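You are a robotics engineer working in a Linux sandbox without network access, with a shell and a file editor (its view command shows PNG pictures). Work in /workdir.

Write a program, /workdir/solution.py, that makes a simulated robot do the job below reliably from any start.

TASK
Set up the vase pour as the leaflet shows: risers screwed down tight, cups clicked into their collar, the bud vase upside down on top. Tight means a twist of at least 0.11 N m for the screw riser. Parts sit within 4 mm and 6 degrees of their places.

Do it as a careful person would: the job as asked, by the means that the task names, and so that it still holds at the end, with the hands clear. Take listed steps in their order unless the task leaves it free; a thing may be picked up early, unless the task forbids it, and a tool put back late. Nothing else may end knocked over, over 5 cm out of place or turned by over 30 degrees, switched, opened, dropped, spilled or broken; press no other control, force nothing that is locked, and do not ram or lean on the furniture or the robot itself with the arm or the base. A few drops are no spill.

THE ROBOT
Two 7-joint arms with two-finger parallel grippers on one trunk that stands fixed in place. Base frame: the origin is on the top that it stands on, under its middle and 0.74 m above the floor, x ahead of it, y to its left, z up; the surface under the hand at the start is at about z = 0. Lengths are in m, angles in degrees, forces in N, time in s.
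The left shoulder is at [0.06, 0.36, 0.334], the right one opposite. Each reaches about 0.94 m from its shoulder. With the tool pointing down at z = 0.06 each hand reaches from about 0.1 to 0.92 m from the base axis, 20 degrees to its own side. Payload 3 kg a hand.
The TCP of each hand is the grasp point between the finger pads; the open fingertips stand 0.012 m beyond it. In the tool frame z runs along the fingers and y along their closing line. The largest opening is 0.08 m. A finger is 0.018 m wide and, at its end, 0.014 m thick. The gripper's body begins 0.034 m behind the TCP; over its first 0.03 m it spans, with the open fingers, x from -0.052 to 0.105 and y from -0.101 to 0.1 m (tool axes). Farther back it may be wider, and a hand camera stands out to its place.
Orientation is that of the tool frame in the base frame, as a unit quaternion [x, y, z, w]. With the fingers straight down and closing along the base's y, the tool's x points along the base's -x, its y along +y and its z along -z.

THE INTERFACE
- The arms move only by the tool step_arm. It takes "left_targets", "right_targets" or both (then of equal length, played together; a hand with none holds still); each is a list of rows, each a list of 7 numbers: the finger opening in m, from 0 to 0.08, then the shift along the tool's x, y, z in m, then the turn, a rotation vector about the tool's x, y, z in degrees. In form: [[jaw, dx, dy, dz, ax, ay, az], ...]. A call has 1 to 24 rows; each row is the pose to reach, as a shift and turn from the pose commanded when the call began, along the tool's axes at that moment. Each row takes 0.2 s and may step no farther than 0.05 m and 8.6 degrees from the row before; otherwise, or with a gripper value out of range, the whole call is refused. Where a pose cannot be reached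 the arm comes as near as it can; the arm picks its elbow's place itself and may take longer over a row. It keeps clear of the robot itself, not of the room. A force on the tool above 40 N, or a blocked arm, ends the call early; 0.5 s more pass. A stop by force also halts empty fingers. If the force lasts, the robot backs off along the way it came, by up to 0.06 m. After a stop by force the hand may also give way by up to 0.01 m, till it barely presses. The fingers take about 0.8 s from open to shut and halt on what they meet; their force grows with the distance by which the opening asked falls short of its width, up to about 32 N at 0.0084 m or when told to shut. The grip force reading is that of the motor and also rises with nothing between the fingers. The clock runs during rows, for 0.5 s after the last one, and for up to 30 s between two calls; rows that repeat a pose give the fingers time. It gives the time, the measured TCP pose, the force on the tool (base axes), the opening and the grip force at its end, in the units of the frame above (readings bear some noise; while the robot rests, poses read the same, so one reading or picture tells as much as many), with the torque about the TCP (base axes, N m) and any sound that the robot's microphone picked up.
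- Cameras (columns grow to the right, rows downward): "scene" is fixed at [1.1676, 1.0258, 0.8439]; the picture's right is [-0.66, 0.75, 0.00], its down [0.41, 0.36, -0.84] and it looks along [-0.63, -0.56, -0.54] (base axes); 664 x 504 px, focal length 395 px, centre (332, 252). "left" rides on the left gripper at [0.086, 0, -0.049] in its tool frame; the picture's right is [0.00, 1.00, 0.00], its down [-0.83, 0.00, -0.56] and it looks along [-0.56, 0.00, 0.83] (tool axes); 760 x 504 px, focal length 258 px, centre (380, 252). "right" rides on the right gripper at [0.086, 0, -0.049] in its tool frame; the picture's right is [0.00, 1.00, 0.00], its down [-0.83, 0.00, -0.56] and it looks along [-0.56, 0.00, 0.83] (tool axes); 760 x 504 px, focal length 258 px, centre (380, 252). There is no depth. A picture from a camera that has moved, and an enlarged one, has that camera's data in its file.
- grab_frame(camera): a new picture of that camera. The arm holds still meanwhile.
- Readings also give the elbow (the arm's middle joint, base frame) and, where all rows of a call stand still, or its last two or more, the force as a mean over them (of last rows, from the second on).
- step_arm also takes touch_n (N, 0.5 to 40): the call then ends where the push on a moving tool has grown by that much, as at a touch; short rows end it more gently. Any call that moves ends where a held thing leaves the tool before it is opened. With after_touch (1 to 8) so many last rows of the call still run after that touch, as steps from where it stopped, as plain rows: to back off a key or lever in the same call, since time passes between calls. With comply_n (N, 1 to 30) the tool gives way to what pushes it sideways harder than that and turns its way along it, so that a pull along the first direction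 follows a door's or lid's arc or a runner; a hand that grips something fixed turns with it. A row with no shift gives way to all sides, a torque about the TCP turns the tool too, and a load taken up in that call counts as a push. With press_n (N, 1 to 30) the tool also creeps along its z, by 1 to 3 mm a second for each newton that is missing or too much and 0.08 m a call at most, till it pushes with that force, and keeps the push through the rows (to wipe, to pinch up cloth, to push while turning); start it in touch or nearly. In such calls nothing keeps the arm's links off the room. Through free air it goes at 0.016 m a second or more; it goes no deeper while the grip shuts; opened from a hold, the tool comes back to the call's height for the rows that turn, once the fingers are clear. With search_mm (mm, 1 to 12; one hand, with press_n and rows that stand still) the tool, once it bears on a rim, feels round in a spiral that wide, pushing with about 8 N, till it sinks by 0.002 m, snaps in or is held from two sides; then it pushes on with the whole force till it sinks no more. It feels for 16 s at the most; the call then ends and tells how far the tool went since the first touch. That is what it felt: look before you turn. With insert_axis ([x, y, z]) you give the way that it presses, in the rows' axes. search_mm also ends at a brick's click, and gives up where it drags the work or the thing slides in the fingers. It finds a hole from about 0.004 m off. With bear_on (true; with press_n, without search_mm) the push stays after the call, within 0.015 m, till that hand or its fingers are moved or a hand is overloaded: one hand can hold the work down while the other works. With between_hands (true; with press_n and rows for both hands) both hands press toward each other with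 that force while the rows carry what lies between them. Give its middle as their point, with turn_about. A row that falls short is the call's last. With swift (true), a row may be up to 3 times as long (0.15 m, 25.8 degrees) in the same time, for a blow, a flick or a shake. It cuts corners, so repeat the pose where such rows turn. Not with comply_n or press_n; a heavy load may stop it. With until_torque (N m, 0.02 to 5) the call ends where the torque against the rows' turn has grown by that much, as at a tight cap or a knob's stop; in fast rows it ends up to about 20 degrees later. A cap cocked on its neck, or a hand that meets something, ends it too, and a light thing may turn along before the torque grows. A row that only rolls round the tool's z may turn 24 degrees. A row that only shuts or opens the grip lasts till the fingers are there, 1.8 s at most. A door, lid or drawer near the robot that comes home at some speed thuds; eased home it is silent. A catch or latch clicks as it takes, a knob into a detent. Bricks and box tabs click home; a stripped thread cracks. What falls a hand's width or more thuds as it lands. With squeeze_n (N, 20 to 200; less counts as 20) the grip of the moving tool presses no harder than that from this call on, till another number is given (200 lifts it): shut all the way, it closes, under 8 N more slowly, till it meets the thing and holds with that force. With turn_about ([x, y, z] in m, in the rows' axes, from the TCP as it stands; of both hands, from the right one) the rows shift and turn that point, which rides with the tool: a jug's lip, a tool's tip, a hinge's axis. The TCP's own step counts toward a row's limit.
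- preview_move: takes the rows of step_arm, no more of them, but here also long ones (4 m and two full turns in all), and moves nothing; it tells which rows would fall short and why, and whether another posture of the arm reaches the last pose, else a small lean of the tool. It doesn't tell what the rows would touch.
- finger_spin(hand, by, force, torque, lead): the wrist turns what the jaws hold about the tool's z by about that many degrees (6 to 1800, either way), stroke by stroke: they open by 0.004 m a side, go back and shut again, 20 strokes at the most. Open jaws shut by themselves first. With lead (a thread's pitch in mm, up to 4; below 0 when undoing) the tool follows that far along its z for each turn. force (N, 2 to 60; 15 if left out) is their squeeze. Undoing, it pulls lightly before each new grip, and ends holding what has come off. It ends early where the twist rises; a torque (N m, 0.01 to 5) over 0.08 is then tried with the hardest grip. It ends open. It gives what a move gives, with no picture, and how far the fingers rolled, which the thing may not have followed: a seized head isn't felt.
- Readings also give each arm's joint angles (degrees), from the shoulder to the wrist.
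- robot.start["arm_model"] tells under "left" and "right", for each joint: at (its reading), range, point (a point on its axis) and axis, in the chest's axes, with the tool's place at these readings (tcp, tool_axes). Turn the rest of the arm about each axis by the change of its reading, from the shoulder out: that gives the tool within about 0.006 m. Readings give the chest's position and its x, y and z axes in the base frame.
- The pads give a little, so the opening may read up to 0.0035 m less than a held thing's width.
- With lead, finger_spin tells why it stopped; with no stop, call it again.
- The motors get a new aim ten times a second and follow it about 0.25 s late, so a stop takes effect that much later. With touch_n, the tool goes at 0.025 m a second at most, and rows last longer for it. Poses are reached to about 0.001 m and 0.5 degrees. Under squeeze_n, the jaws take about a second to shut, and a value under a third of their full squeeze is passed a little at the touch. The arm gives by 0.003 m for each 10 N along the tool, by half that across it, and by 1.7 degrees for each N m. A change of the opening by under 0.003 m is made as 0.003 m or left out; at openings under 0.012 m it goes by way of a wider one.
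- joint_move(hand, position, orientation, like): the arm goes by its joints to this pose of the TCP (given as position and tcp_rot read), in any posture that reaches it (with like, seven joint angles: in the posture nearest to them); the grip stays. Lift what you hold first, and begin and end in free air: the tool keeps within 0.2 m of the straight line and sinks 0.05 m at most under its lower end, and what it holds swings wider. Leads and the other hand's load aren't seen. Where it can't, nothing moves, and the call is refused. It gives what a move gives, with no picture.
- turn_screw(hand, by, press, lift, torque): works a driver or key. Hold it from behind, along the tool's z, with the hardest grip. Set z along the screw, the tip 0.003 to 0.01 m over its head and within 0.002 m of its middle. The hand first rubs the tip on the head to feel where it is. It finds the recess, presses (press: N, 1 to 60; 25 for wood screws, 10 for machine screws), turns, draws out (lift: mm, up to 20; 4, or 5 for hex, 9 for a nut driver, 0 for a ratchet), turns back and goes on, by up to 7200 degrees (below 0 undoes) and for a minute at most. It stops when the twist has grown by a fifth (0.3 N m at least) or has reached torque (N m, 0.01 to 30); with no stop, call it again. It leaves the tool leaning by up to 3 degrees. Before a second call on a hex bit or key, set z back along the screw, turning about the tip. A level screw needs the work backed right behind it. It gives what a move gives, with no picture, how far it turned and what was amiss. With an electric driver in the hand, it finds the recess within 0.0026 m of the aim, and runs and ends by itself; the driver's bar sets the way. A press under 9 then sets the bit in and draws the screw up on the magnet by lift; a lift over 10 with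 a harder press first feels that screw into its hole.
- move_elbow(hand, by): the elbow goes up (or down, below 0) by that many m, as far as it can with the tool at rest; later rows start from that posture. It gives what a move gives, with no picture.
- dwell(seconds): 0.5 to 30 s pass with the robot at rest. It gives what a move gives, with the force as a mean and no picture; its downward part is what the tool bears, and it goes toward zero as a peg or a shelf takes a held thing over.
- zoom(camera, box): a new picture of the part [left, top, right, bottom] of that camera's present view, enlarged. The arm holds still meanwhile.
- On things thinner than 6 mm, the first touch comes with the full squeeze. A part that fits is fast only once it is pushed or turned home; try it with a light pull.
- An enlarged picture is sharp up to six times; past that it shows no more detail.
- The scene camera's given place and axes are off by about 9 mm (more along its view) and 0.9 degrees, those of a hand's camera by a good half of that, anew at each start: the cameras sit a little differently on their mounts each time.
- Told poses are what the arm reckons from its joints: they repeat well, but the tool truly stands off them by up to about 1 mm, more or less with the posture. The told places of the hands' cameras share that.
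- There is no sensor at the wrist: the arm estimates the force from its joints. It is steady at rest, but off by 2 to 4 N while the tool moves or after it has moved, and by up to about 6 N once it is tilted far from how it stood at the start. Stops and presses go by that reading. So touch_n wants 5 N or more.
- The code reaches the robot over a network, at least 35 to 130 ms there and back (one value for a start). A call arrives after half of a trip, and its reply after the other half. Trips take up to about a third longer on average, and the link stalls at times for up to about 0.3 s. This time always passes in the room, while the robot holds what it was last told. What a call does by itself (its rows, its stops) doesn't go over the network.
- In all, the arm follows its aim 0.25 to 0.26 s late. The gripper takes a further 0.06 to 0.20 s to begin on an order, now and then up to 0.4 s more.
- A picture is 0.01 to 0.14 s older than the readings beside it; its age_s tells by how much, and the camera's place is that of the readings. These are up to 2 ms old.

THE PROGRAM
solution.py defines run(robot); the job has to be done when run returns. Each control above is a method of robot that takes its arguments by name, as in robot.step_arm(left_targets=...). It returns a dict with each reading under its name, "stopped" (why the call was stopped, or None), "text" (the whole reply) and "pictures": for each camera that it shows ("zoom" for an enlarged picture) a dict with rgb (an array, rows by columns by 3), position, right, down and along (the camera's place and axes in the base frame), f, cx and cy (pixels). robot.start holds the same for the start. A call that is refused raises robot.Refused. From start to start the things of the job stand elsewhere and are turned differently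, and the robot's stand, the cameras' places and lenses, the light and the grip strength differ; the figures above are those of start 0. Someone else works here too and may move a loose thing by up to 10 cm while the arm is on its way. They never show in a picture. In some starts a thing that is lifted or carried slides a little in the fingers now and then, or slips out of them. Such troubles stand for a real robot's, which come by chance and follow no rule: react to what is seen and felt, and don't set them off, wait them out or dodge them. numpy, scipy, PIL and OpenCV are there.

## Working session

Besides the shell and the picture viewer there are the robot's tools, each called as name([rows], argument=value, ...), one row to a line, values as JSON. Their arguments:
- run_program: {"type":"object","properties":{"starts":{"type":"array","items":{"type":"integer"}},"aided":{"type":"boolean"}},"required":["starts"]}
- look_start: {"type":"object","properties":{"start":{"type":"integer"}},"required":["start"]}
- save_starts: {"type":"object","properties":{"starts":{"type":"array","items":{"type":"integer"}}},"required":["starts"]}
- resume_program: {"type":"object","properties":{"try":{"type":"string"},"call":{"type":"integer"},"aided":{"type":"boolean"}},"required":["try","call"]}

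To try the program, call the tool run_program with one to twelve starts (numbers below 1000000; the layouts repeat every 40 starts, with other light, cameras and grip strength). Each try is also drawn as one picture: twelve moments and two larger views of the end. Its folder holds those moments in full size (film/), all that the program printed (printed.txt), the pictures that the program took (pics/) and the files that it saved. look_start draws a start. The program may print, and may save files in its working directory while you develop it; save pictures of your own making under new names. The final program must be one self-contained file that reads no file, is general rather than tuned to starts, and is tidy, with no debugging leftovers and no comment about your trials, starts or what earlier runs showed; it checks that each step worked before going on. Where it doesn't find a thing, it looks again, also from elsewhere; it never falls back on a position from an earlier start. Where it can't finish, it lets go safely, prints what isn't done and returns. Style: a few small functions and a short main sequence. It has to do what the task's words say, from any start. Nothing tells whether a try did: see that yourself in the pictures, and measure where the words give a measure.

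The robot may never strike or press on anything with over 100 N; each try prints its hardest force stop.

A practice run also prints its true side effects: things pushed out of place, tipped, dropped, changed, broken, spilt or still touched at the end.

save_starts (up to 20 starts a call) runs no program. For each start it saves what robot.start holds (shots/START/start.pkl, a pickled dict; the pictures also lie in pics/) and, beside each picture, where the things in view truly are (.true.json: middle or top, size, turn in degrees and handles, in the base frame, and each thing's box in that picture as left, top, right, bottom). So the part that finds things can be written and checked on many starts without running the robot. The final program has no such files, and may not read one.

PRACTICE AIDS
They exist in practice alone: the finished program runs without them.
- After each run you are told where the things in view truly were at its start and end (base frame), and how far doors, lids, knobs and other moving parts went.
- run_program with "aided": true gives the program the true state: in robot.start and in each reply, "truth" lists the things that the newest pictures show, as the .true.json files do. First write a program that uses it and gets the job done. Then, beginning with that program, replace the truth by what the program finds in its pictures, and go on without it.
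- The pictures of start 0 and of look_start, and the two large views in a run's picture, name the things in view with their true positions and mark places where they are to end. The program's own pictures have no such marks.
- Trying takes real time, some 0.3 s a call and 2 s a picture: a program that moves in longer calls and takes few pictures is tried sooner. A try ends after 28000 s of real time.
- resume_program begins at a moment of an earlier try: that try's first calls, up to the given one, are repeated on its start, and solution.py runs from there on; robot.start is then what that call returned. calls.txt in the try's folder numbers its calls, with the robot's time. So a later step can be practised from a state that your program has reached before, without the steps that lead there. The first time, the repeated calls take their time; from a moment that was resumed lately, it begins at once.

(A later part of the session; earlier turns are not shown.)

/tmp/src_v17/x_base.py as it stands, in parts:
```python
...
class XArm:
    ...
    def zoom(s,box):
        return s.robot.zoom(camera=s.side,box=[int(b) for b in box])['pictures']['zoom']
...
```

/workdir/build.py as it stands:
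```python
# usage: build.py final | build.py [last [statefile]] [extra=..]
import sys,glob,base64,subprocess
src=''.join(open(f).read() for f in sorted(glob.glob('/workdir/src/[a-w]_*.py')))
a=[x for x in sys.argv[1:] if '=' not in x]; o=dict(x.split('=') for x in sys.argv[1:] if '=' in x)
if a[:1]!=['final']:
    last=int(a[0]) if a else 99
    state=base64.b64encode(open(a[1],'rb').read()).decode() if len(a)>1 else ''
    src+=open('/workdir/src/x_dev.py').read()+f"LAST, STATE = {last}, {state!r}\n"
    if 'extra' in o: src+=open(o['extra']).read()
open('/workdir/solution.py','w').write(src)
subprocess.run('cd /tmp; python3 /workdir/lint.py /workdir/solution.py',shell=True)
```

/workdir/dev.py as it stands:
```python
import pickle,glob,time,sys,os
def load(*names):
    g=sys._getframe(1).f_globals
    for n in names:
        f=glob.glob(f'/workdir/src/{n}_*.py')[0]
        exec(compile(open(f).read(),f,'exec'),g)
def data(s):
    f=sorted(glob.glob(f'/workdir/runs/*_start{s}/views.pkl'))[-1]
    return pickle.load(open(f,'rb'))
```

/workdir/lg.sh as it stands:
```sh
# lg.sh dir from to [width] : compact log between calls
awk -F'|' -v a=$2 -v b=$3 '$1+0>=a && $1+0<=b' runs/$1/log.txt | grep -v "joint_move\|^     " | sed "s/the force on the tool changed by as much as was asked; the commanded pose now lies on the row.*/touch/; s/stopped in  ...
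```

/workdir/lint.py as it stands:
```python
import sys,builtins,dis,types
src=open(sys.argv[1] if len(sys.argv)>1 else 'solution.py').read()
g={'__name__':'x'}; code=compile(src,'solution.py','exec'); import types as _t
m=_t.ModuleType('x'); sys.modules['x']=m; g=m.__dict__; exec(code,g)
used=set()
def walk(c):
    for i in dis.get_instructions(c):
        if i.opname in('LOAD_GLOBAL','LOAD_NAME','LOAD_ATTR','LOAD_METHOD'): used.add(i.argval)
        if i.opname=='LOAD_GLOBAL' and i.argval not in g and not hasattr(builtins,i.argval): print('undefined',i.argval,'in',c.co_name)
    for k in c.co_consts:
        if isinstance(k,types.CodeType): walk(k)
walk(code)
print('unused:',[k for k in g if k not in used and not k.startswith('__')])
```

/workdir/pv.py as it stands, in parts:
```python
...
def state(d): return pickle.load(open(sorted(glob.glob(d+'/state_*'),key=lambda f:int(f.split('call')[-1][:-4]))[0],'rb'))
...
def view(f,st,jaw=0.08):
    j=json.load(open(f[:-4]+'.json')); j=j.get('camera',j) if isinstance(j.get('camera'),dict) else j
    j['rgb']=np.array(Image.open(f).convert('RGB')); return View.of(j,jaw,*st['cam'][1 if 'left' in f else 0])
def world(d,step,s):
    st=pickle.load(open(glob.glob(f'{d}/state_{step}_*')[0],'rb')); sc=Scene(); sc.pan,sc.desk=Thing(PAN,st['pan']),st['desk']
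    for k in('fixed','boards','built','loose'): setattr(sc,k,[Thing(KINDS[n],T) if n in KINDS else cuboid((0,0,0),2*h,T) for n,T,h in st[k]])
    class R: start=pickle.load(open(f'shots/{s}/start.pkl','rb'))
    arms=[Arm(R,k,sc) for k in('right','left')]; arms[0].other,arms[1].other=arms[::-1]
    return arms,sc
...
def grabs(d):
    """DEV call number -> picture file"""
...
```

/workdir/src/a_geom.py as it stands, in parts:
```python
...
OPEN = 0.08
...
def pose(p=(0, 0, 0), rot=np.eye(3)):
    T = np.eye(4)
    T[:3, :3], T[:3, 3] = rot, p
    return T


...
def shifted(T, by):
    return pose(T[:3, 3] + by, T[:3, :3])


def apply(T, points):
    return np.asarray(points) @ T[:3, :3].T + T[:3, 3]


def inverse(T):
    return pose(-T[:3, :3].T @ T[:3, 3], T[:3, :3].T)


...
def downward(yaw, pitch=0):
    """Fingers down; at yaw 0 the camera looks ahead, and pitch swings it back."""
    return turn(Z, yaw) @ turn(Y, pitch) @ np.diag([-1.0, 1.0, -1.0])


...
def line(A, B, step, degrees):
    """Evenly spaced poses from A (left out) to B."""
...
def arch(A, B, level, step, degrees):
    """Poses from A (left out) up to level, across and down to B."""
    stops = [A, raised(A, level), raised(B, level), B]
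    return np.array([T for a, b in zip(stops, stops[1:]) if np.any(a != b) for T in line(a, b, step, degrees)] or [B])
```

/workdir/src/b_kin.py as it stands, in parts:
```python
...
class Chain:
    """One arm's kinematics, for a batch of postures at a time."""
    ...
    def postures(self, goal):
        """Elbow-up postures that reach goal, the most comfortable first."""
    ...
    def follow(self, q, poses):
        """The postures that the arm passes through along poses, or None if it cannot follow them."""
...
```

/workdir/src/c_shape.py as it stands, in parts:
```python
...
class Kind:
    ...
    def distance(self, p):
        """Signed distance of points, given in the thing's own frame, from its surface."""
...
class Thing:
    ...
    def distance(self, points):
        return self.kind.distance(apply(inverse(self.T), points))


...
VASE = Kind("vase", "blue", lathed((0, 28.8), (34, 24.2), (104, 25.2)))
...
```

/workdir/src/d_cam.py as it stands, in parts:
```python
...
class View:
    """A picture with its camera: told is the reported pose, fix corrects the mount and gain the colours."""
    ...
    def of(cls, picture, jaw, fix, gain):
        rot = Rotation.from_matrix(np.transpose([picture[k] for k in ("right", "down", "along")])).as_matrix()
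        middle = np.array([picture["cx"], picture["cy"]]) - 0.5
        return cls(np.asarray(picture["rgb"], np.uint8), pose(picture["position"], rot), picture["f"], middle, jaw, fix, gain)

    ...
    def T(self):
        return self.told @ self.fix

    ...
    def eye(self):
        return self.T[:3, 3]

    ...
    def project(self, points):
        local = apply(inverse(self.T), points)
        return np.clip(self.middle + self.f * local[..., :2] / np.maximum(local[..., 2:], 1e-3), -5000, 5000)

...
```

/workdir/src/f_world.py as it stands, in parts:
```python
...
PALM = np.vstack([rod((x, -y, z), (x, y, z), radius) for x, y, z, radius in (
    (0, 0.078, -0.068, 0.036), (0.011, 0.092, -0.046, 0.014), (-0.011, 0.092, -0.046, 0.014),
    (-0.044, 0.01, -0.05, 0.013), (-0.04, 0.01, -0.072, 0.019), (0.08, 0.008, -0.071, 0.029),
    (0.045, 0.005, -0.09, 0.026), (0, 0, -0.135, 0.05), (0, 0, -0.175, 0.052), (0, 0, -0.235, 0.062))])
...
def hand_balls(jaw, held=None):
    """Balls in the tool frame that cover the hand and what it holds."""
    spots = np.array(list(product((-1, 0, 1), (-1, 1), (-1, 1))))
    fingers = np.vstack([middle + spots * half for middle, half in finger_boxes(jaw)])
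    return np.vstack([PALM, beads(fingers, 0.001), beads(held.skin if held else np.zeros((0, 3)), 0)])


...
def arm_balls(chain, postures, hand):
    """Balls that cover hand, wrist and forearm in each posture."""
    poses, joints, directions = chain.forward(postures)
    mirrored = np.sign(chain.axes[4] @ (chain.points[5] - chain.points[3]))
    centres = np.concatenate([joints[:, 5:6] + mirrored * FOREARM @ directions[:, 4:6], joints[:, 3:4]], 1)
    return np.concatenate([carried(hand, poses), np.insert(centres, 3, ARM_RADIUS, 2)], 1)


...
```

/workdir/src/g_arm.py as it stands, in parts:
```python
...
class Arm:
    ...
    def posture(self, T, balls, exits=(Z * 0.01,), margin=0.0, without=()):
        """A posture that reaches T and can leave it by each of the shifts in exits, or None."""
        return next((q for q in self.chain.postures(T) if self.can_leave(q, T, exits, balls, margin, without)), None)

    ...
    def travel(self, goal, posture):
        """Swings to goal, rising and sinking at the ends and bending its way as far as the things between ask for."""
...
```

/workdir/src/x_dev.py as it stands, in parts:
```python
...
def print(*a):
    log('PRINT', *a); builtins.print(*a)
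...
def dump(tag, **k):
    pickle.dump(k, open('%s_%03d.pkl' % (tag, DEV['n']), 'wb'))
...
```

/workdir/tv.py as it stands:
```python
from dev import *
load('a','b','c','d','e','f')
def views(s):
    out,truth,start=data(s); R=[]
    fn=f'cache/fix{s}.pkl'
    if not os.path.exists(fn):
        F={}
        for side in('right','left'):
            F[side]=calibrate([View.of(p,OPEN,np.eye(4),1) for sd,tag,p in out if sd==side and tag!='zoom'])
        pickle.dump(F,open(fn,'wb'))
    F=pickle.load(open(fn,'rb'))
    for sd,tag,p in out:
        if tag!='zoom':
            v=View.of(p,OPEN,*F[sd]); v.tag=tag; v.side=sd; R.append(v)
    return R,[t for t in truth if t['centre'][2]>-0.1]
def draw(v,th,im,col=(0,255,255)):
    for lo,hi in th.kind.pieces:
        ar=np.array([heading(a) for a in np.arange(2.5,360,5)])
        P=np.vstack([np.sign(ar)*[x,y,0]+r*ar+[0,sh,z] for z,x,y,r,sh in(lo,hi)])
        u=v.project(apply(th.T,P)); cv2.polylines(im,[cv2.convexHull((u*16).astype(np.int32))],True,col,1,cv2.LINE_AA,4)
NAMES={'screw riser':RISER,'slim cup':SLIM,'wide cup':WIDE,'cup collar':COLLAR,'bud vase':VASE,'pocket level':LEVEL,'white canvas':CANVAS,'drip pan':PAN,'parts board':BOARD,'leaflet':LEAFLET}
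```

View /workdir/m.png

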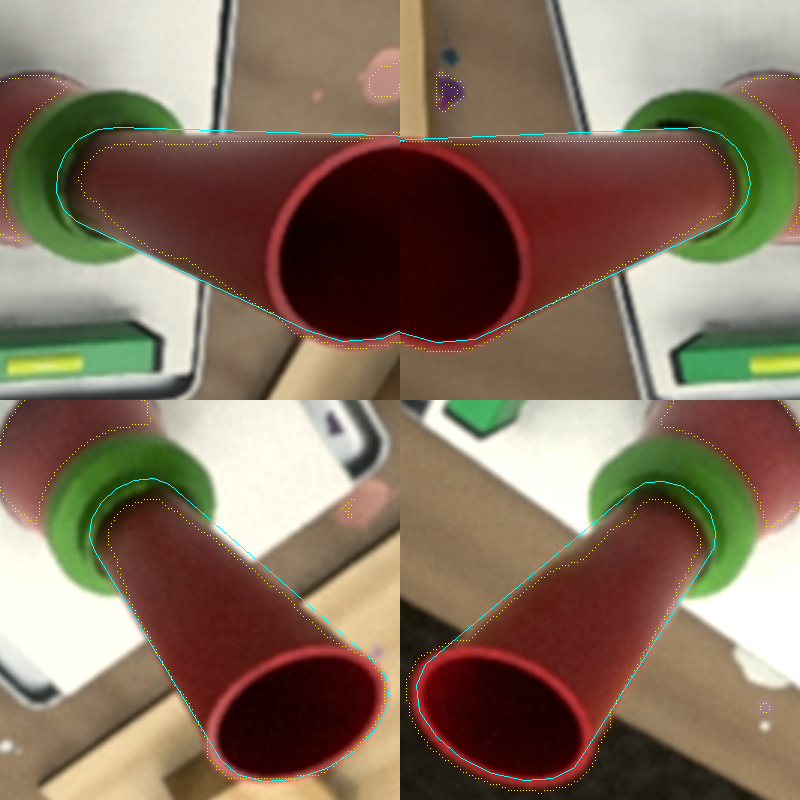

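```bash
cd /workdir && bash lg.sh 025_start4 307 318 170; grep -E "refit vase|^ +vase" runs/025_start4/log.txt | cut -c1-150; bash lg.sh 025_start3 458 468 200; cat t31.py
```

```text
307|1134 pan pan [546.4 65.4 10.0] tilt 0.0 yaw 91.1 | err [-0.6 0.4 -0.0] tilt 0 yaw 91.0
313|1144 refit canvas [638.6 386.6 44.4] tilt 0.0 yaw 92.7 | err [-0.4 1.6 -0.6] tilt 0 yaw 93.0 sup 0.94 moved [-0.4 0.2 0.9]
313|1144 PRINT Setback: no room to carry the canvas
313|1144 === STEP 5 canvas cpu 83
316|1169    jmove  l [477.5 422.6 190.1] w80.0 F[-1.7, 0.2, -0.5]  OFF POSTURE [ -9.   0.   0. 139.   1.  58.   2.] vs [1.3, 0.4, -10.2, 138.7, 1.1, 58.0, 2.5]
317|1169 PRINT Setback: the vase has moved
317|1169 === STEP 5 canvas cpu 83
     vase [453.6 305.8 61.5] tilt 179.6 yaw -166.2 | err [-1.4 -0.2 0.5] tilt 0 yaw -67.0 
171|433 refit vase [453.4 306.0 61.8] tilt 180.0 yaw 76.8 | err [-1.6 0.0 0.8] tilt 0 yaw -67.0 sup 0.73 moved [-0.2 0.2 0.2]
     vase [453.4 306.0 61.8] tilt 180.0 yaw 76.8 | err [-1.6 0.0 0.8] tilt 0 yaw -67.0 
335|1193 refit vase [427.2 309.8 48.1] tilt 180.0 yaw -172.5 | err [48.2 6.8 20.1] tilt 88 yaw -87.0 sup 0.08 moved [-26.3 3.7 -13.6]
     vase [378.6 303.5 29.7] tilt 89.5 yaw 2.3 | err [-0.4 0.5 1.7] tilt 88 yaw -87.0
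484|1418 refit vase [378.6 303.7 28.8] tilt 92.1 yaw 2.8 | err [-0.4 0.7 0.8] tilt 88 yaw -87.0 sup 0.66 moved [0.0 0.1 -0.9]
     vase [378.6 303.7 28.8] tilt 92.1 yaw 2.8 | err [-0.4 0.7 0.8] tilt 88 yaw -87.0 
602|1601 refit vase [377.6 303.3 27.9] tilt 92.1 yaw 2.1 | err [-1.4 0.3 -0.1] tilt 88 yaw -87.0 sup 0.80 moved [-1.0 -0.4 -0.9]
630|1662 refit vase [545.8 63.6 212.6] tilt 0.0 yaw -104.7 | err [-1.2 -0.4 -1.4] tilt 180 yaw 163.0 sup 0.81 moved [0.2 0.4 -1.0]
458|1393 s  r [572.0 277.2 34.9] w79.9 F[-6.5, -11.6, 1.9] l [683.5 434.1 38.7] w79.9 F[7.2, 10.4, -0.6]  
459|1394    dwell {'seconds': 0.5}  
460|1400 s  r [516.8 50.0 76.5] w79.9 F[-6.2, -9.6, 0.2] l [632.9 203.1 83.3] w79.9 F[5.4, 8.1, -0.7]  
461|1402 s  r [499.9 -17.6 60.7] w79.9 F[-3.8, -8.7, 0.5] l [617.7 133.3 66.7] w79.9 F[3.9, 8.6, -0.2]  
462|1403 s  r [502.4 -16.9 62.6] w79.9 F[-4.3, -8.6, -0.1] l [619.4 134.6 67.7] w79.9 F[4.4, 7.0, -1.1]  
463|1405 s {'touch_n': 5} r [502.4 -16.2 51.0] w79.9 F[-1.6, -5.4, -0.2] l [619.8 135.4 57.9] w79.9 F[0.7, 1.1, 0.1] ["STOP 7: touch
464|1406 s {'touch_n': 5} r [502.4 -16.2 50.5] w79.9 F[-1.5, -5.5, 0.7] l [619.8 135.6 57.8] w79.9 F[0.2, -1.1, -1.5] ["STOP 2: touch
465|1408 s  r [493.2 -27.5 50.6] w79.5 F[2.1, -1.7, 0.4] l [630.1 148.1 58.0] w79.9 F[-1.6, -1.6, 1.1]  
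466|1409    dwell {'seconds': 0.5}  
467|1410 s  r [493.0 -27.9 110.5] w79.5 F[2.6, -2.7, 0.4]  
468|1412 s  l [630.2 148.1 118.6] w79.9 F[-0.1, -1.4, -1.7]  
468|1412 laid canvas [560.5 59.3 63.0] tilt 0.5 yaw 86.6 | err [-64.5 -294.7 18.0] tilt 0 yaw 89.0 place [560.3 58.1 56.0]
from pv import *
d=sys.argv[1]; g=grabs(d); st=state(d); ims=[]
for n in sys.argv[2:]:
    c=max(k for k in g if k<=int(n)); ims.append(np.array(Image.open(g[c]).convert('RGB')))
while len(ims)%2: ims.append(ims[0]*0)
Image.fromarray(np.vstack([np.hstack(ims[i:i+2]) for i in range(0,len(ims),2)])).save('m.png')
```

```bash
cd /workdir && awk -F'|' '($1>=168 && $1<=176)||($1>=300 && $1<=318)' runs/025_start4/log.txt | cut -c1-140 | grep -v refit; ls runs/025_start4/film; python3 t31.py runs/025_start4 311 313 315 317; sed -n '305,320p' runs/025_start4/calls.txt | cut -c1-150
```

```text
168|431    joint_move  l [672.4 441.6 286.0] w80.0 F[-2.3, -0.4, 1.2]  
170|433    joint_move  l [481.4 440.5 312.4] w80.0 F[-1.1, 0.8, 1.3]  
171|433 pan pan [544.8 69.7 10.0] tilt 0.0 yaw 92.3 | err [-1.2 0.7 -0.0] tilt 0 yaw 92.0
171|433 survey 
172|437    joint_move  r [659.8 -60.4 263.0] w80.0 F[0.2, 0.7, 1.3]  
174|439    joint_move  r [371.5 94.3 262.8] w80.0 F[0.2, -0.5, 1.2]  
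175|439 pan pan [545.0 68.1 10.0] tilt 0.0 yaw 92.4 | err [-1.0 -0.9 -0.0] tilt 0 yaw 92.0
176|441    joint_move  r [705.7 -364.3 156.3] w80.0 F[1.4, 1.3, 1.3]  
300|1125    step_arm {'touch_n': 5} r [505.2 131.6 59.8] w22.5 F[0.0, 1.3, 2.3] ["stopped in row 8 (right hand): the force on the tool chang
301|1126    step_arm {'touch_n': 5} r [505.2 131.7 59.8] w22.5 F[0.2, 2.0, 2.1] ["stopped in row 3 (right hand): the force on the tool chang
301|1126 top at 47.8
302|1128    step_arm  r [504.9 131.5 120.0] w22.5 F[-0.1, 1.4, 1.0]  
302|1128 === STEP 5 canvas cpu 63
303|1129    step_arm  r [505.0 131.5 120.0] w80.0 F[0.1, 1.7, 1.0]  
304|1132    joint_move  r [682.1 -32.7 235.1] w80.0 F[1.6, 2.7, 1.0]  
306|1134    joint_move  r [467.6 212.9 235.3] w80.0 F[0.4, 2.5, 0.8]  
307|1134 pan pan [546.4 65.4 10.0] tilt 0.0 yaw 91.1 | err [-0.6 0.4 -0.0] tilt 0 yaw 91.0
308|1137    joint_move  r [573.8 -131.7 357.2] w80.0 F[0.0, 1.8, 1.1]  
309|1140    joint_move  r [420.9 -400.0 339.9] w80.0 F[0.4, -0.4, 1.6]  
310|1142    joint_move  l [689.4 266.3 194.5] w80.0 F[-1.4, 0.0, 0.9]  
312|1144    joint_move  l [679.5 510.1 193.5] w80.0 F[-0.7, 1.0, 1.4]  
313|1144 PRINT Setback: no room to carry the canvas
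313|1144 === STEP 5 canvas cpu 83
314|1167    joint_move  l [523.8 208.8 189.8] w80.0 F[-1.6, 1.0, 0.5]  
316|1169    jmove  l [477.5 422.6 190.1] w80.0 F[-1.7, 0.2, -0.5]  OFF POSTURE [ -9.   0.   0. 139.   1.  58.   2.] vs [1.3, 0.4, -10.2, 138
317|1169 PRINT Setback: the vase has moved
317|1169 === STEP 5 canvas cpu 83
318|1171    joint_move  l [420.4 459.7 339.9] w80.0 F[0.0, 1.4, 0.1]  
00_0s.png
01_25s.png
02_85s.png
03_109s.png
04_160s.png
05_310s.png
06_453s.png
07_645s.png
08_943s.png
09_1200s.png
10_1553s.png
11_1665s.png
305 1131.7 s grab_frame
306 1134.0 s joint_move
307 1134.1 s grab_frame
308 1136.7 s joint_move
309 1139.5 s joint_move
310 1142.2 s joint_move
311 1142.3 s grab_frame
312 1144.5 s joint_move
313 1144.5 s grab_frame
314 1166.6 s joint_move
315 1166.6 s grab_frame
316 1168.9 s joint_move
317 1169.0 s grab_frame
318 1170.8 s joint_move
319 1173.4 s joint_move
320 1173.4 s grab_frame
```

View /workdir/m.png

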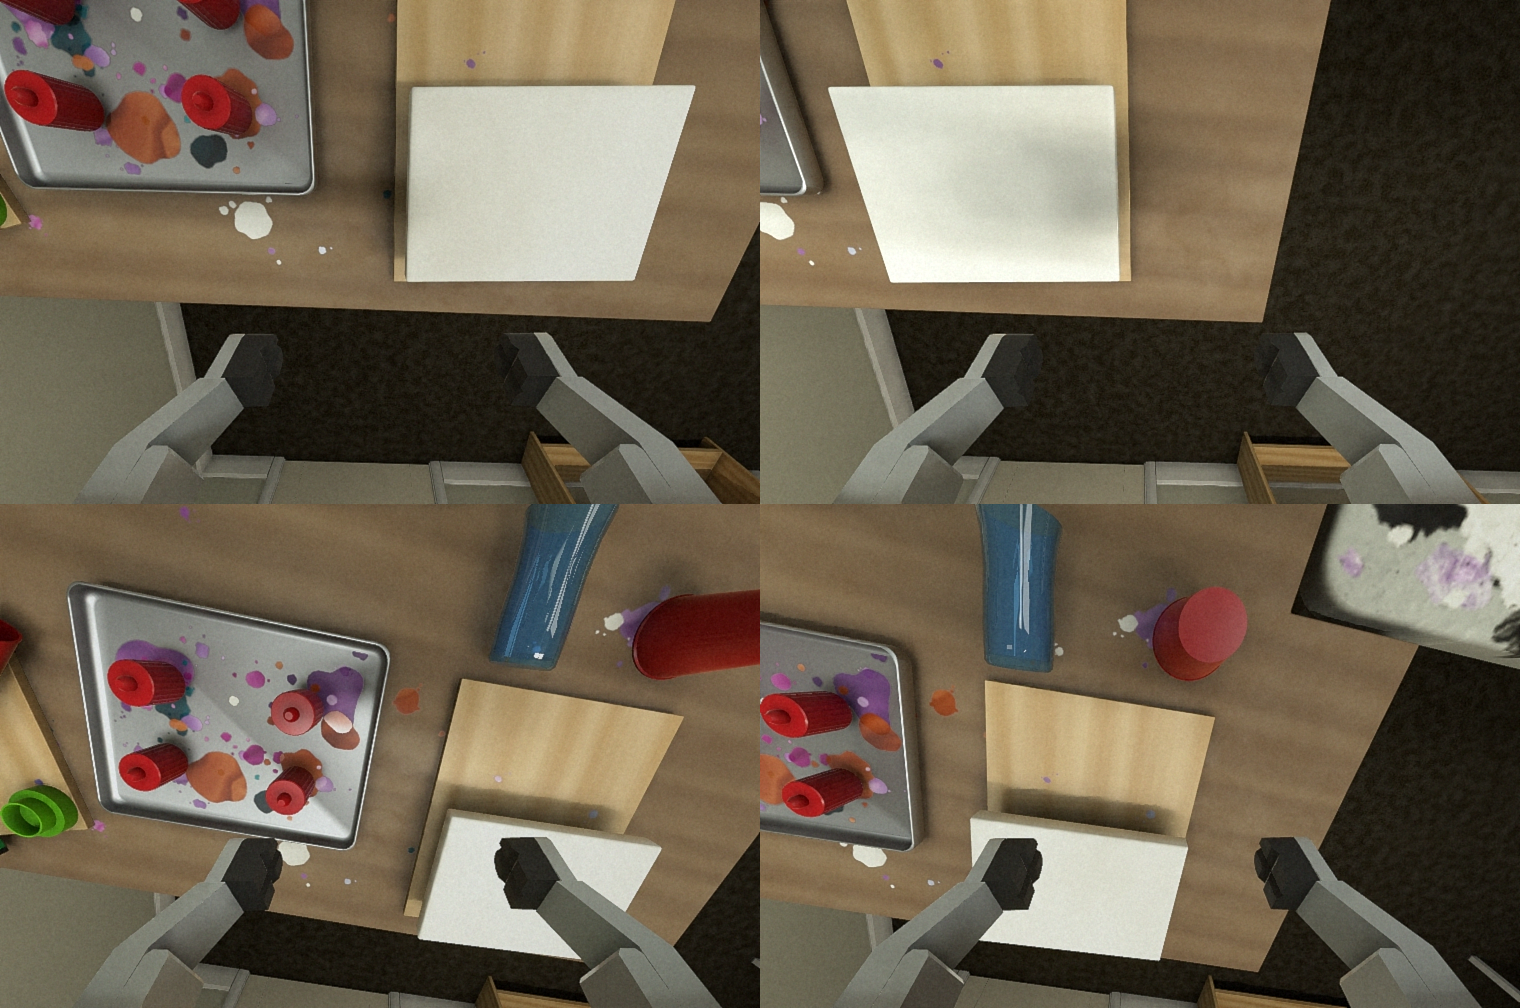

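```bash
cd /workdir && python3 - <<'E'
from pv import *
d='runs/025_start4'; g=grabs(d); st=state(d); ims=[]
P=np.array([0.44,0.306,0.06])
for c,f in sorted(g.items()):
    if 165<=c<=317:
        v=view(f,st); p=v.project(P); loc=apply(inverse(v.T),P)
        if loc[2]>0.05 and 0<p[0]<760 and 0<p[1]<504:
            im=np.pad(v.rgb,((90,90),(90,90),(0,0)))[int(p[1]):int(p[1])+180,int(p[0]):int(p[0])+180].copy()
            cv2.putText(im,'%d %s'%(c,'L' if 'left' in f else 'R'),(2,14),0,0.5,(255,255,0),1); ims.append(im)
ims=ims[:32]
while len(ims)%8: ims.append(ims[0]*0)
Image.fromarray(np.vstack([np.hstack(ims[i:i+8]) for i in range(0,len(ims),8)])).save('m.png')
E
```

```text
(no output)
```

View /workdir/m.png

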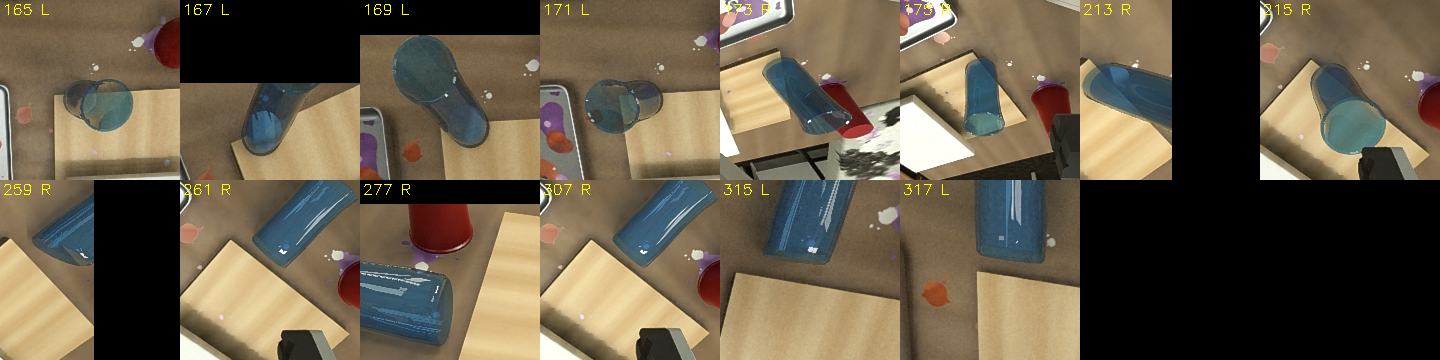

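```bash
cd /workdir && bash lg.sh 025_start4 219 259 150; ls runs/025_start4 | grep held | tr '\n' ' '
```

```text
219|666 refit riser [694.8 -282.9 24.8] tilt 90.0 yaw 30.5 | err [-0.2 0.1 -1.2] tilt 90 yaw 120.0 sup 0.84 moved [0.3 0.5 2.1]
219|666 plan right riser tool tilt 30 cam z -0.50 pitch 60 at [700.0 -279.9 29.5]
220|670 s  r [728.7 -168.7 150.3] w50.5 F[-0.7, 1.1, 1.6]  
222|676 s  r [725.5 -264.7 81.2] w50.5 F[0.3, 0.4, 1.8]  
224|679 s {'touch_n': 8} r [699.6 -279.4 30.1] w50.5 F[0.4, 2.6, 0.9]  
225|681 s {'squeeze_n': 200} r [699.6 -279.4 30.1] w34.9 F[0.5, 2.7, 0.8]  
227|682 s  r [699.9 -279.8 59.1] w34.9 F[0.2, 3.1, 0.8]  
228|682 hold riser d 0.0 [0.0 0.0 0.0] rot 0 TRUE slide [0.2 -0.0 -1.3] off [0.4 0.3 0.4] tilt 90
229|685 s  r [699.6 -279.8 111.3] w34.9 F[0.6, 2.0, 0.6]  
230|691 s  r [621.6 -3.5 110.2] w34.9 F[0.8, -0.4, -0.5]  
231|694 s  r [580.2 134.8 109.9] w34.9 F[0.5, 0.4, -0.8]  
232|695 s  r [580.0 133.4 76.5] w34.9 F[0.4, 0.9, 0.0]  
233|695 hold riser d 0.0 [0.0 0.0 0.0] rot 0 TRUE slide [0.8 -1.1 0.7] off [1.2 -0.8 1.1] tilt 0
234|697 s  r [580.6 134.3 76.2] w34.9 F[0.0, 0.7, -1.1]  
235|700 s {'touch_n': 5} r [580.1 134.7 55.1] w34.9 F[0.5, -0.7, -0.5] ["STOP 14: touch
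236|701 s {'touch_n': 5} r [580.0 134.7 55.1] w34.9 F[0.7, -0.3, -0.4] ["STOP 3: touch
236|701 lowered, above goal 6.6
237|704 s {'press_n': 8, 'search_mm': 4} r [579.5 135.0 47.8] w34.9 F[0.2, -0.9, -0.1] ['the right tool went since the first touch: [-0.0002, -0.0001,
238|704 s  r [579.5 134.9 47.8] w34.9 F[1.1, 0.1, -3.2]  
239|706 s {'touch_n': 5} r [579.5 135.0 47.8] w34.9 F[0.4, -1.0, -0.6] ["STOP 3: touch
239|706 lowered, above goal -0.7
240|707 s  r [579.6 135.0 47.8] w49.9 F[0.6, -0.9, -0.6]  
241|708 s  r [534.4 160.9 78.3] w49.9 F[1.0, 0.9, -0.8]  
242|710 s  r [534.5 160.9 78.2] w52.9 F[1.0, 0.7, -0.7]  
243|711 s  r [534.4 160.6 159.2] w52.9 F[0.4, -0.5, -1.1]  
245|715 s  r [582.3 134.1 79.0] w52.9 F[-0.6, 1.2, 0.9]  
246|717 s {'touch_n': 8} r [581.2 134.2 45.2] w52.9 F[1.1, 2.5, 1.9]  
247|784    finger_spin {'by': 1200, 'torque': 0.25, 'lead': 1.25} r [582.9 132.2 41.2] w54.6 F[-0.4, 0.4, 0.7] ['fingers rolled: 1100.0', 'strokes: 7'
248|850    finger_spin {'by': 1200, 'torque': 0.25, 'lead': 1.25} r [582.1 131.8 37.6] w55.0 F[0.8, 0.7, 0.6] ['fingers rolled: 890.0', 'strokes: 6'] 
249|878    finger_spin {'by': 1200, 'torque': 0.25, 'lead': 1.25} r [581.9 131.0 37.2] w53.4 F[0.3, 0.3, 1.8] ['fingers rolled: 141.0', 'strokes: 3', 
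250|879 s  r [581.6 130.8 97.1] w53.4 F[0.4, 0.2, 0.3]  
251|880 s  r [581.7 130.9 97.1] w23.4 F[0.3, 0.3, 0.4]  
253|882 s  r [581.8 133.5 72.5] w23.4 F[0.3, 0.9, 1.6]  
254|885 s {'touch_n': 5} r [581.7 134.3 59.5] w23.4 F[0.8, 0.6, 3.3] ["STOP 10: touch
255|886 s {'touch_n': 5} r [581.6 134.5 59.5] w23.4 F[1.0, 0.6, 3.2] ["STOP 3: touch
255|886 top at 47.5
256|888 s  r [581.4 134.3 119.7] w23.4 F[0.0, 1.3, 0.6]  
256|888 === STEP 4 riser cpu 57
257|889 s  r [581.5 134.4 119.6] w79.8 F[-0.1, 1.3, 0.8]  
held_060.pkl held_064.pkl held_088.pkl held_093.pkl held_134.pkl held_138.pkl held_187.pkl held_192.pkl held_228.pkl held_233.pkl held_274.pkl held_277.pkl held_400.pkl held_404.pkl held_432.pkl held_437.pkl held_464.pkl held_501.pkl held_505.pkl held_544.pkl held_548.pkl held_610.pkl held_616.pkl 
```

```bash
cd /workdir && cat > t41.py <<'E'
from pv import *
d='runs/025_start4'; arms,sc=world(d,2,4); arm=arms[0]
vase=[t for t in sc.loose if t.kind is VASE][0]; print(vase.middle)
h=pickle.load(open(d+'/held_233.pkl','rb')); T=h['tool']; T0=pickle.load(open(d+'/held_228.pkl','rb'))['tool']
print(T.round(2))
def gap(q):
    b=arm_balls(arm.chain,q,hand_balls(0.05)); g=vase.distance(b[...,:3])-b[...,3]; k=np.unravel_index(g.argmin(),g.shape); return '%.3f at step %d/%d ball %d/%d'%(g.min(),k[0],len(q),k[1],b.shape[1]),b[k].round(3)
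for q in arm.chain.postures(T0)[:3]:
    qs=arm.chain.follow(q,arch(T0,T,0.11,0.01,3))
    if qs is None: continue
    print('carry',gap(qs),np.degrees(qs[-1]).round())
    low=shifted(T,Z*(0.0478-T[2,3])); a=arm.chain.follow(qs[-1],line(T,low,0.005,3)); print(' lower',gap(a))
    back=shifted(low,-0.06*low[:3,2]); b=arm.chain.follow(a[-1],line(low,back,0.005,3)); print(' back',gap(b))
    c=arm.chain.follow(b[-1],line(back,shifted(back,Z*0.08),0.005,3)); print(' up',gap(c))
print(len(PALM),len(hand_balls(0.05)))
E
python3 t41.py; sed -n '243,246p' runs/025_start4/calls.txt; awk -F'|' '$1>=243 && $1<=245' runs/025_start4/log.txt | cut -c1-200
```

```text
[0.45343116 0.30604063 0.06175387]
[[ 0.44 -0.5   0.75  0.58]
 [-0.25 -0.87 -0.43  0.13]
 [ 0.86  0.   -0.5   0.08]
 [ 0.    0.    0.    1.  ]]
carry ('0.033 at step 53/54 ball 48/160', array([0.449, 0.209, 0.164, 0.052])) [ 56.  53.  -1.  84. -71.  65. -48.]
 lower ('0.016 at step 5/6 ball 50/160', array([0.404, 0.235, 0.166, 0.062]))
 back ('0.018 at step 3/12 ball 48/160', array([0.434, 0.218, 0.146, 0.052]))
 up ('0.021 at step 0/16 ball 0/160', array([0.523, 0.256, 0.117, 0.036]))
carry ('0.033 at step 53/54 ball 48/160', array([0.449, 0.209, 0.164, 0.052])) [ 37.  57.  25.  83. -89.  78. -46.]
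 lower ('0.016 at step 5/6 ball 50/160', array([0.404, 0.235, 0.166, 0.062]))
 back ('0.018 at step 3/12 ball 48/160', array([0.434, 0.218, 0.146, 0.052]))
 up ('0.021 at step 0/16 ball 0/160', array([0.523, 0.256, 0.117, 0.036]))
carry ('0.033 at step 53/54 ball 48/160', array([0.449, 0.209, 0.164, 0.052])) [ 80.  59. -34.  86. -43.  49. -57.]
 lower ('0.016 at step 5/6 ball 50/160', array([0.404, 0.235, 0.166, 0.062]))
 back ('0.018 at step 3/12 ball 48/160', array([0.434, 0.218, 0.146, 0.052]))
 up ('0.021 at step 0/16 ball 0/160', array([0.523, 0.256, 0.117, 0.036]))
52 148
243 711.1 s step_arm
244 713.4 s joint_move
245 714.8 s step_arm
246 716.8 s step_arm
243|711    step_arm  r [534.4 160.6 159.2] w52.9 F[0.4, -0.5, -1.1]  
244|713    joint_move  r [581.7 133.2 159.7] w52.9 F[0.3, 1.3, 1.4]  
245|715    step_arm  r [582.3 134.1 79.0] w52.9 F[-0.6, 1.2, 0.9]  
```

```bash
cd /workdir && cat hv.py | head -40; ls runs/*/pics/*zoom* 2>/dev/null | head; ls pics | head -20
```

```text
from pv import *
def unraw(r): return View(cv2.imdecode(r['rgb'],1),r['told'],r['f'],r['middle'],r['jaw'],r['fix'],r['gain'])
def helds(pat):
    R=[]
    for f in sorted(glob.glob(f'runs/{pat}/held_*.pkl')):
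        h=pickle.load(open(f,'rb')); h['view']=unraw(h['view']); h['kind']=KINDS[h['kind']]; h['name']=f[5:].replace('_start','s').replace('/held_',':')[:-4]; R.append(h)
    return R
def sheet(ims,cols):
    while len(ims)%cols: ims.append(ims[0]*0)
    Image.fromarray(np.vstack([np.hstack(ims[i:i+cols]) for i in range(0,len(ims),cols)])).save('m.png')
if __name__=='__main__':
    ims=[]
    for h in helds(sys.argv[1]):
        if h['kind'] is RISER and len(sys.argv)<3: continue
        v=h['view']; im=v.rgb.copy(); draw(v,Thing(h['kind'],h['tool']@h['held']),im); im=im[164:504,210:550].copy(); cv2.putText(im,h['name'],(2,14),0,0.5,(255,255,0)); ims.append(im)
    sheet(ims,5)
runs/002_start0/pics/001_zoom.json
runs/002_start0/pics/001_zoom.png
runs/002_start0/pics/002_zoom.json
runs/002_start0/pics/002_zoom.png
runs/002_start0/pics/003_zoom.json
runs/002_start0/pics/003_zoom.png
runs/002_start0/pics/004_zoom.json
runs/002_start0/pics/004_zoom.png
runs/003_start0/pics/006_zoom.json
runs/003_start0/pics/006_zoom.png
```

```bash
cd /workdir && cat > xhand.py <<'E'
def do_next(arms, scene, trouble):
    arm, out = arms[1], []
    cam = arm.robot.start['pictures']['scene']; v = View.of(cam, OPEN, np.eye(4), np.ones(3))
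    for yaw, pitch in ((0, 0), (45, 0), (90, 0), (135, 0), (-45, 0), (-90, 0), (-45, 60), (-45, -60)):
        T = pose((0.62, 0.42, 0.25), downward(yaw, pitch))
        q = arm.posture(T, PALM)
        if q is None: continue
        arm.travel(T, q)
        c = v.project(apply(T, (0, 0, -0.17)))
        p = arm.robot.zoom(camera='scene', box=[int(c[0] - 100), int(c[1] - 100), int(c[0] + 100), int(c[1] + 100)])['pictures']['zoom']
        out.append((p, arm.q.copy(), arm.T.copy()))
    pickle.dump(out, open('hand.pkl', 'wb'))
    raise Enough
E
python3 build.py 99 extra=xhand.py
```

```text
unused: []
```

run_program(starts=[0], aided=true)

```text
start 0: the program ran to its end; ended at 20 s after 15 calls; force stops 0; side effects: none; picture: runs/026_start0/film.png
truly, at the start (base frame, m): drip pan middle [0.529, 0.01, 0.014], turned -153.0 degrees; white canvas middle [0.583, 0.303, 0.045], turned 88.0 degrees; pocket level middle [0.6, -0.212, 0.023], turned -173.0 degrees; wide cup middle [0.395, 0.333, 0.047], turned -55.0 degrees; bud vase middle [0.377, 0.509, 0.027], turned -168.0 degrees; screw riser middle [0.679, -0.376, 0.026], turned -74.0 degrees; screw riser middle [0.662, -0.277, 0.026], turned 133.0 degrees; screw riser middle [0.571, -0.392, 0.026], turned 23.0 degrees; screw riser middle [0.591, -0.274, 0.026], turned 149.0 degrees; cup collar middle [0.472, -0.364, 0.022], turned 97.0 degrees; slim cup middle [0.511, -0.241, 0.026], turned 176.0 degrees; parts board middle [0.54, -0.295, 0.005], turned 97.0 degrees; parts board middle [0.533, 0.305, 0.025], turned 88.0 degrees; paint-stained t-shirt middle [0.29, -0.535, 0.054], its own corners (two of the hem, then the upper outer ends) [[0.269, -0.629, 0.002], [0.273,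 -0.592, 0.001], [0.368, -0.634, 0.021], [0.306, -0.63, 0.002]], the middle of its top edge [0.289, -0.486, 0.099], 12% lying open
truly, at the end (base frame, m): drip pan middle [0.529, 0.01, 0.014], turned -153.0 degrees; white canvas middle [0.583, 0.303, 0.045], turned 88.0 degrees; pocket level middle [0.6, -0.212, 0.023], turned -173.0 degrees; wide cup middle [0.395, 0.333, 0.047], turned -55.0 degrees; bud vase middle [0.377, 0.509, 0.027], turned -168.0 degrees; screw riser middle [0.679, -0.376, 0.026], turned -74.0 degrees; screw riser middle [0.662, -0.277, 0.026], turned 133.0 degrees; screw riser middle [0.571, -0.392, 0.026], turned 23.0 degrees; screw riser middle [0.591, -0.274, 0.026], turned 149.0 degrees; cup collar middle [0.472, -0.364, 0.022], turned 97.0 degrees; slim cup middle [0.511, -0.241, 0.026], turned 176.0 degrees; parts board middle [0.533, 0.305, 0.025], turned 88.0 degrees; parts board middle [0.54, -0.295, 0.005], turned 97.0 degrees; paint-stained t-shirt middle [0.29, -0.535, 0.054], its own corners (two of the hem, then the upper outer ends) [[0.269, -0.629, 0.002], [0.273, -0.592, 0.001], [0.368, -0.634, 0.021], [0.306, -0.63, 0.002]], the middle of its top edge [0.289, -0.486, 0.099], 12% lying open
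```

```bash
cd /workdir && cat > t42.py <<'E'
from pv import *
out=pickle.load(open('runs/026_start0/hand.pkl','rb')); ch=Chain(pickle.load(open('shots/0/start.pkl','rb')),'left'); ims=[]
for p,q,T in out:
    v=View.of(p,OPEN,np.eye(4),np.ones(3)); im=v.rgb.copy(); m=np.zeros(im.shape[:2],np.uint8)
    for b in arm_balls(ch,q[None],hand_balls(OPEN))[0]:
        c=v.project(b[:3]); cv2.circle(m,tuple(c.astype(int)),int(v.f*b[3]/apply(inverse(v.T),b[:3])[2]),1,-1)
    cv2.drawContours(im,cv2.findContours(m,cv2.RETR_LIST,cv2.CHAIN_APPROX_NONE)[0],-1,(255,0,0),1)
    for a,col in ((X,(255,0,255)),(Y,(0,200,0))): cv2.line(im,tuple(v.project(apply(T,(0,0,-0.15))).astype(int)),tuple(v.project(apply(T,np.array((0,0,-0.15))+0.09*a)).astype(int)),col,1)
    ims.append(cv2.resize(im,(480,480),interpolation=cv2.INTER_AREA))
while len(ims)%4: ims.append(ims[0]*0)
Image.fromarray(np.vstack([np.hstack(ims[i:i+4]) for i in range(0,len(ims),4)])).save('m.png')
E
python3 t42.py
```

```text
(no output)
```

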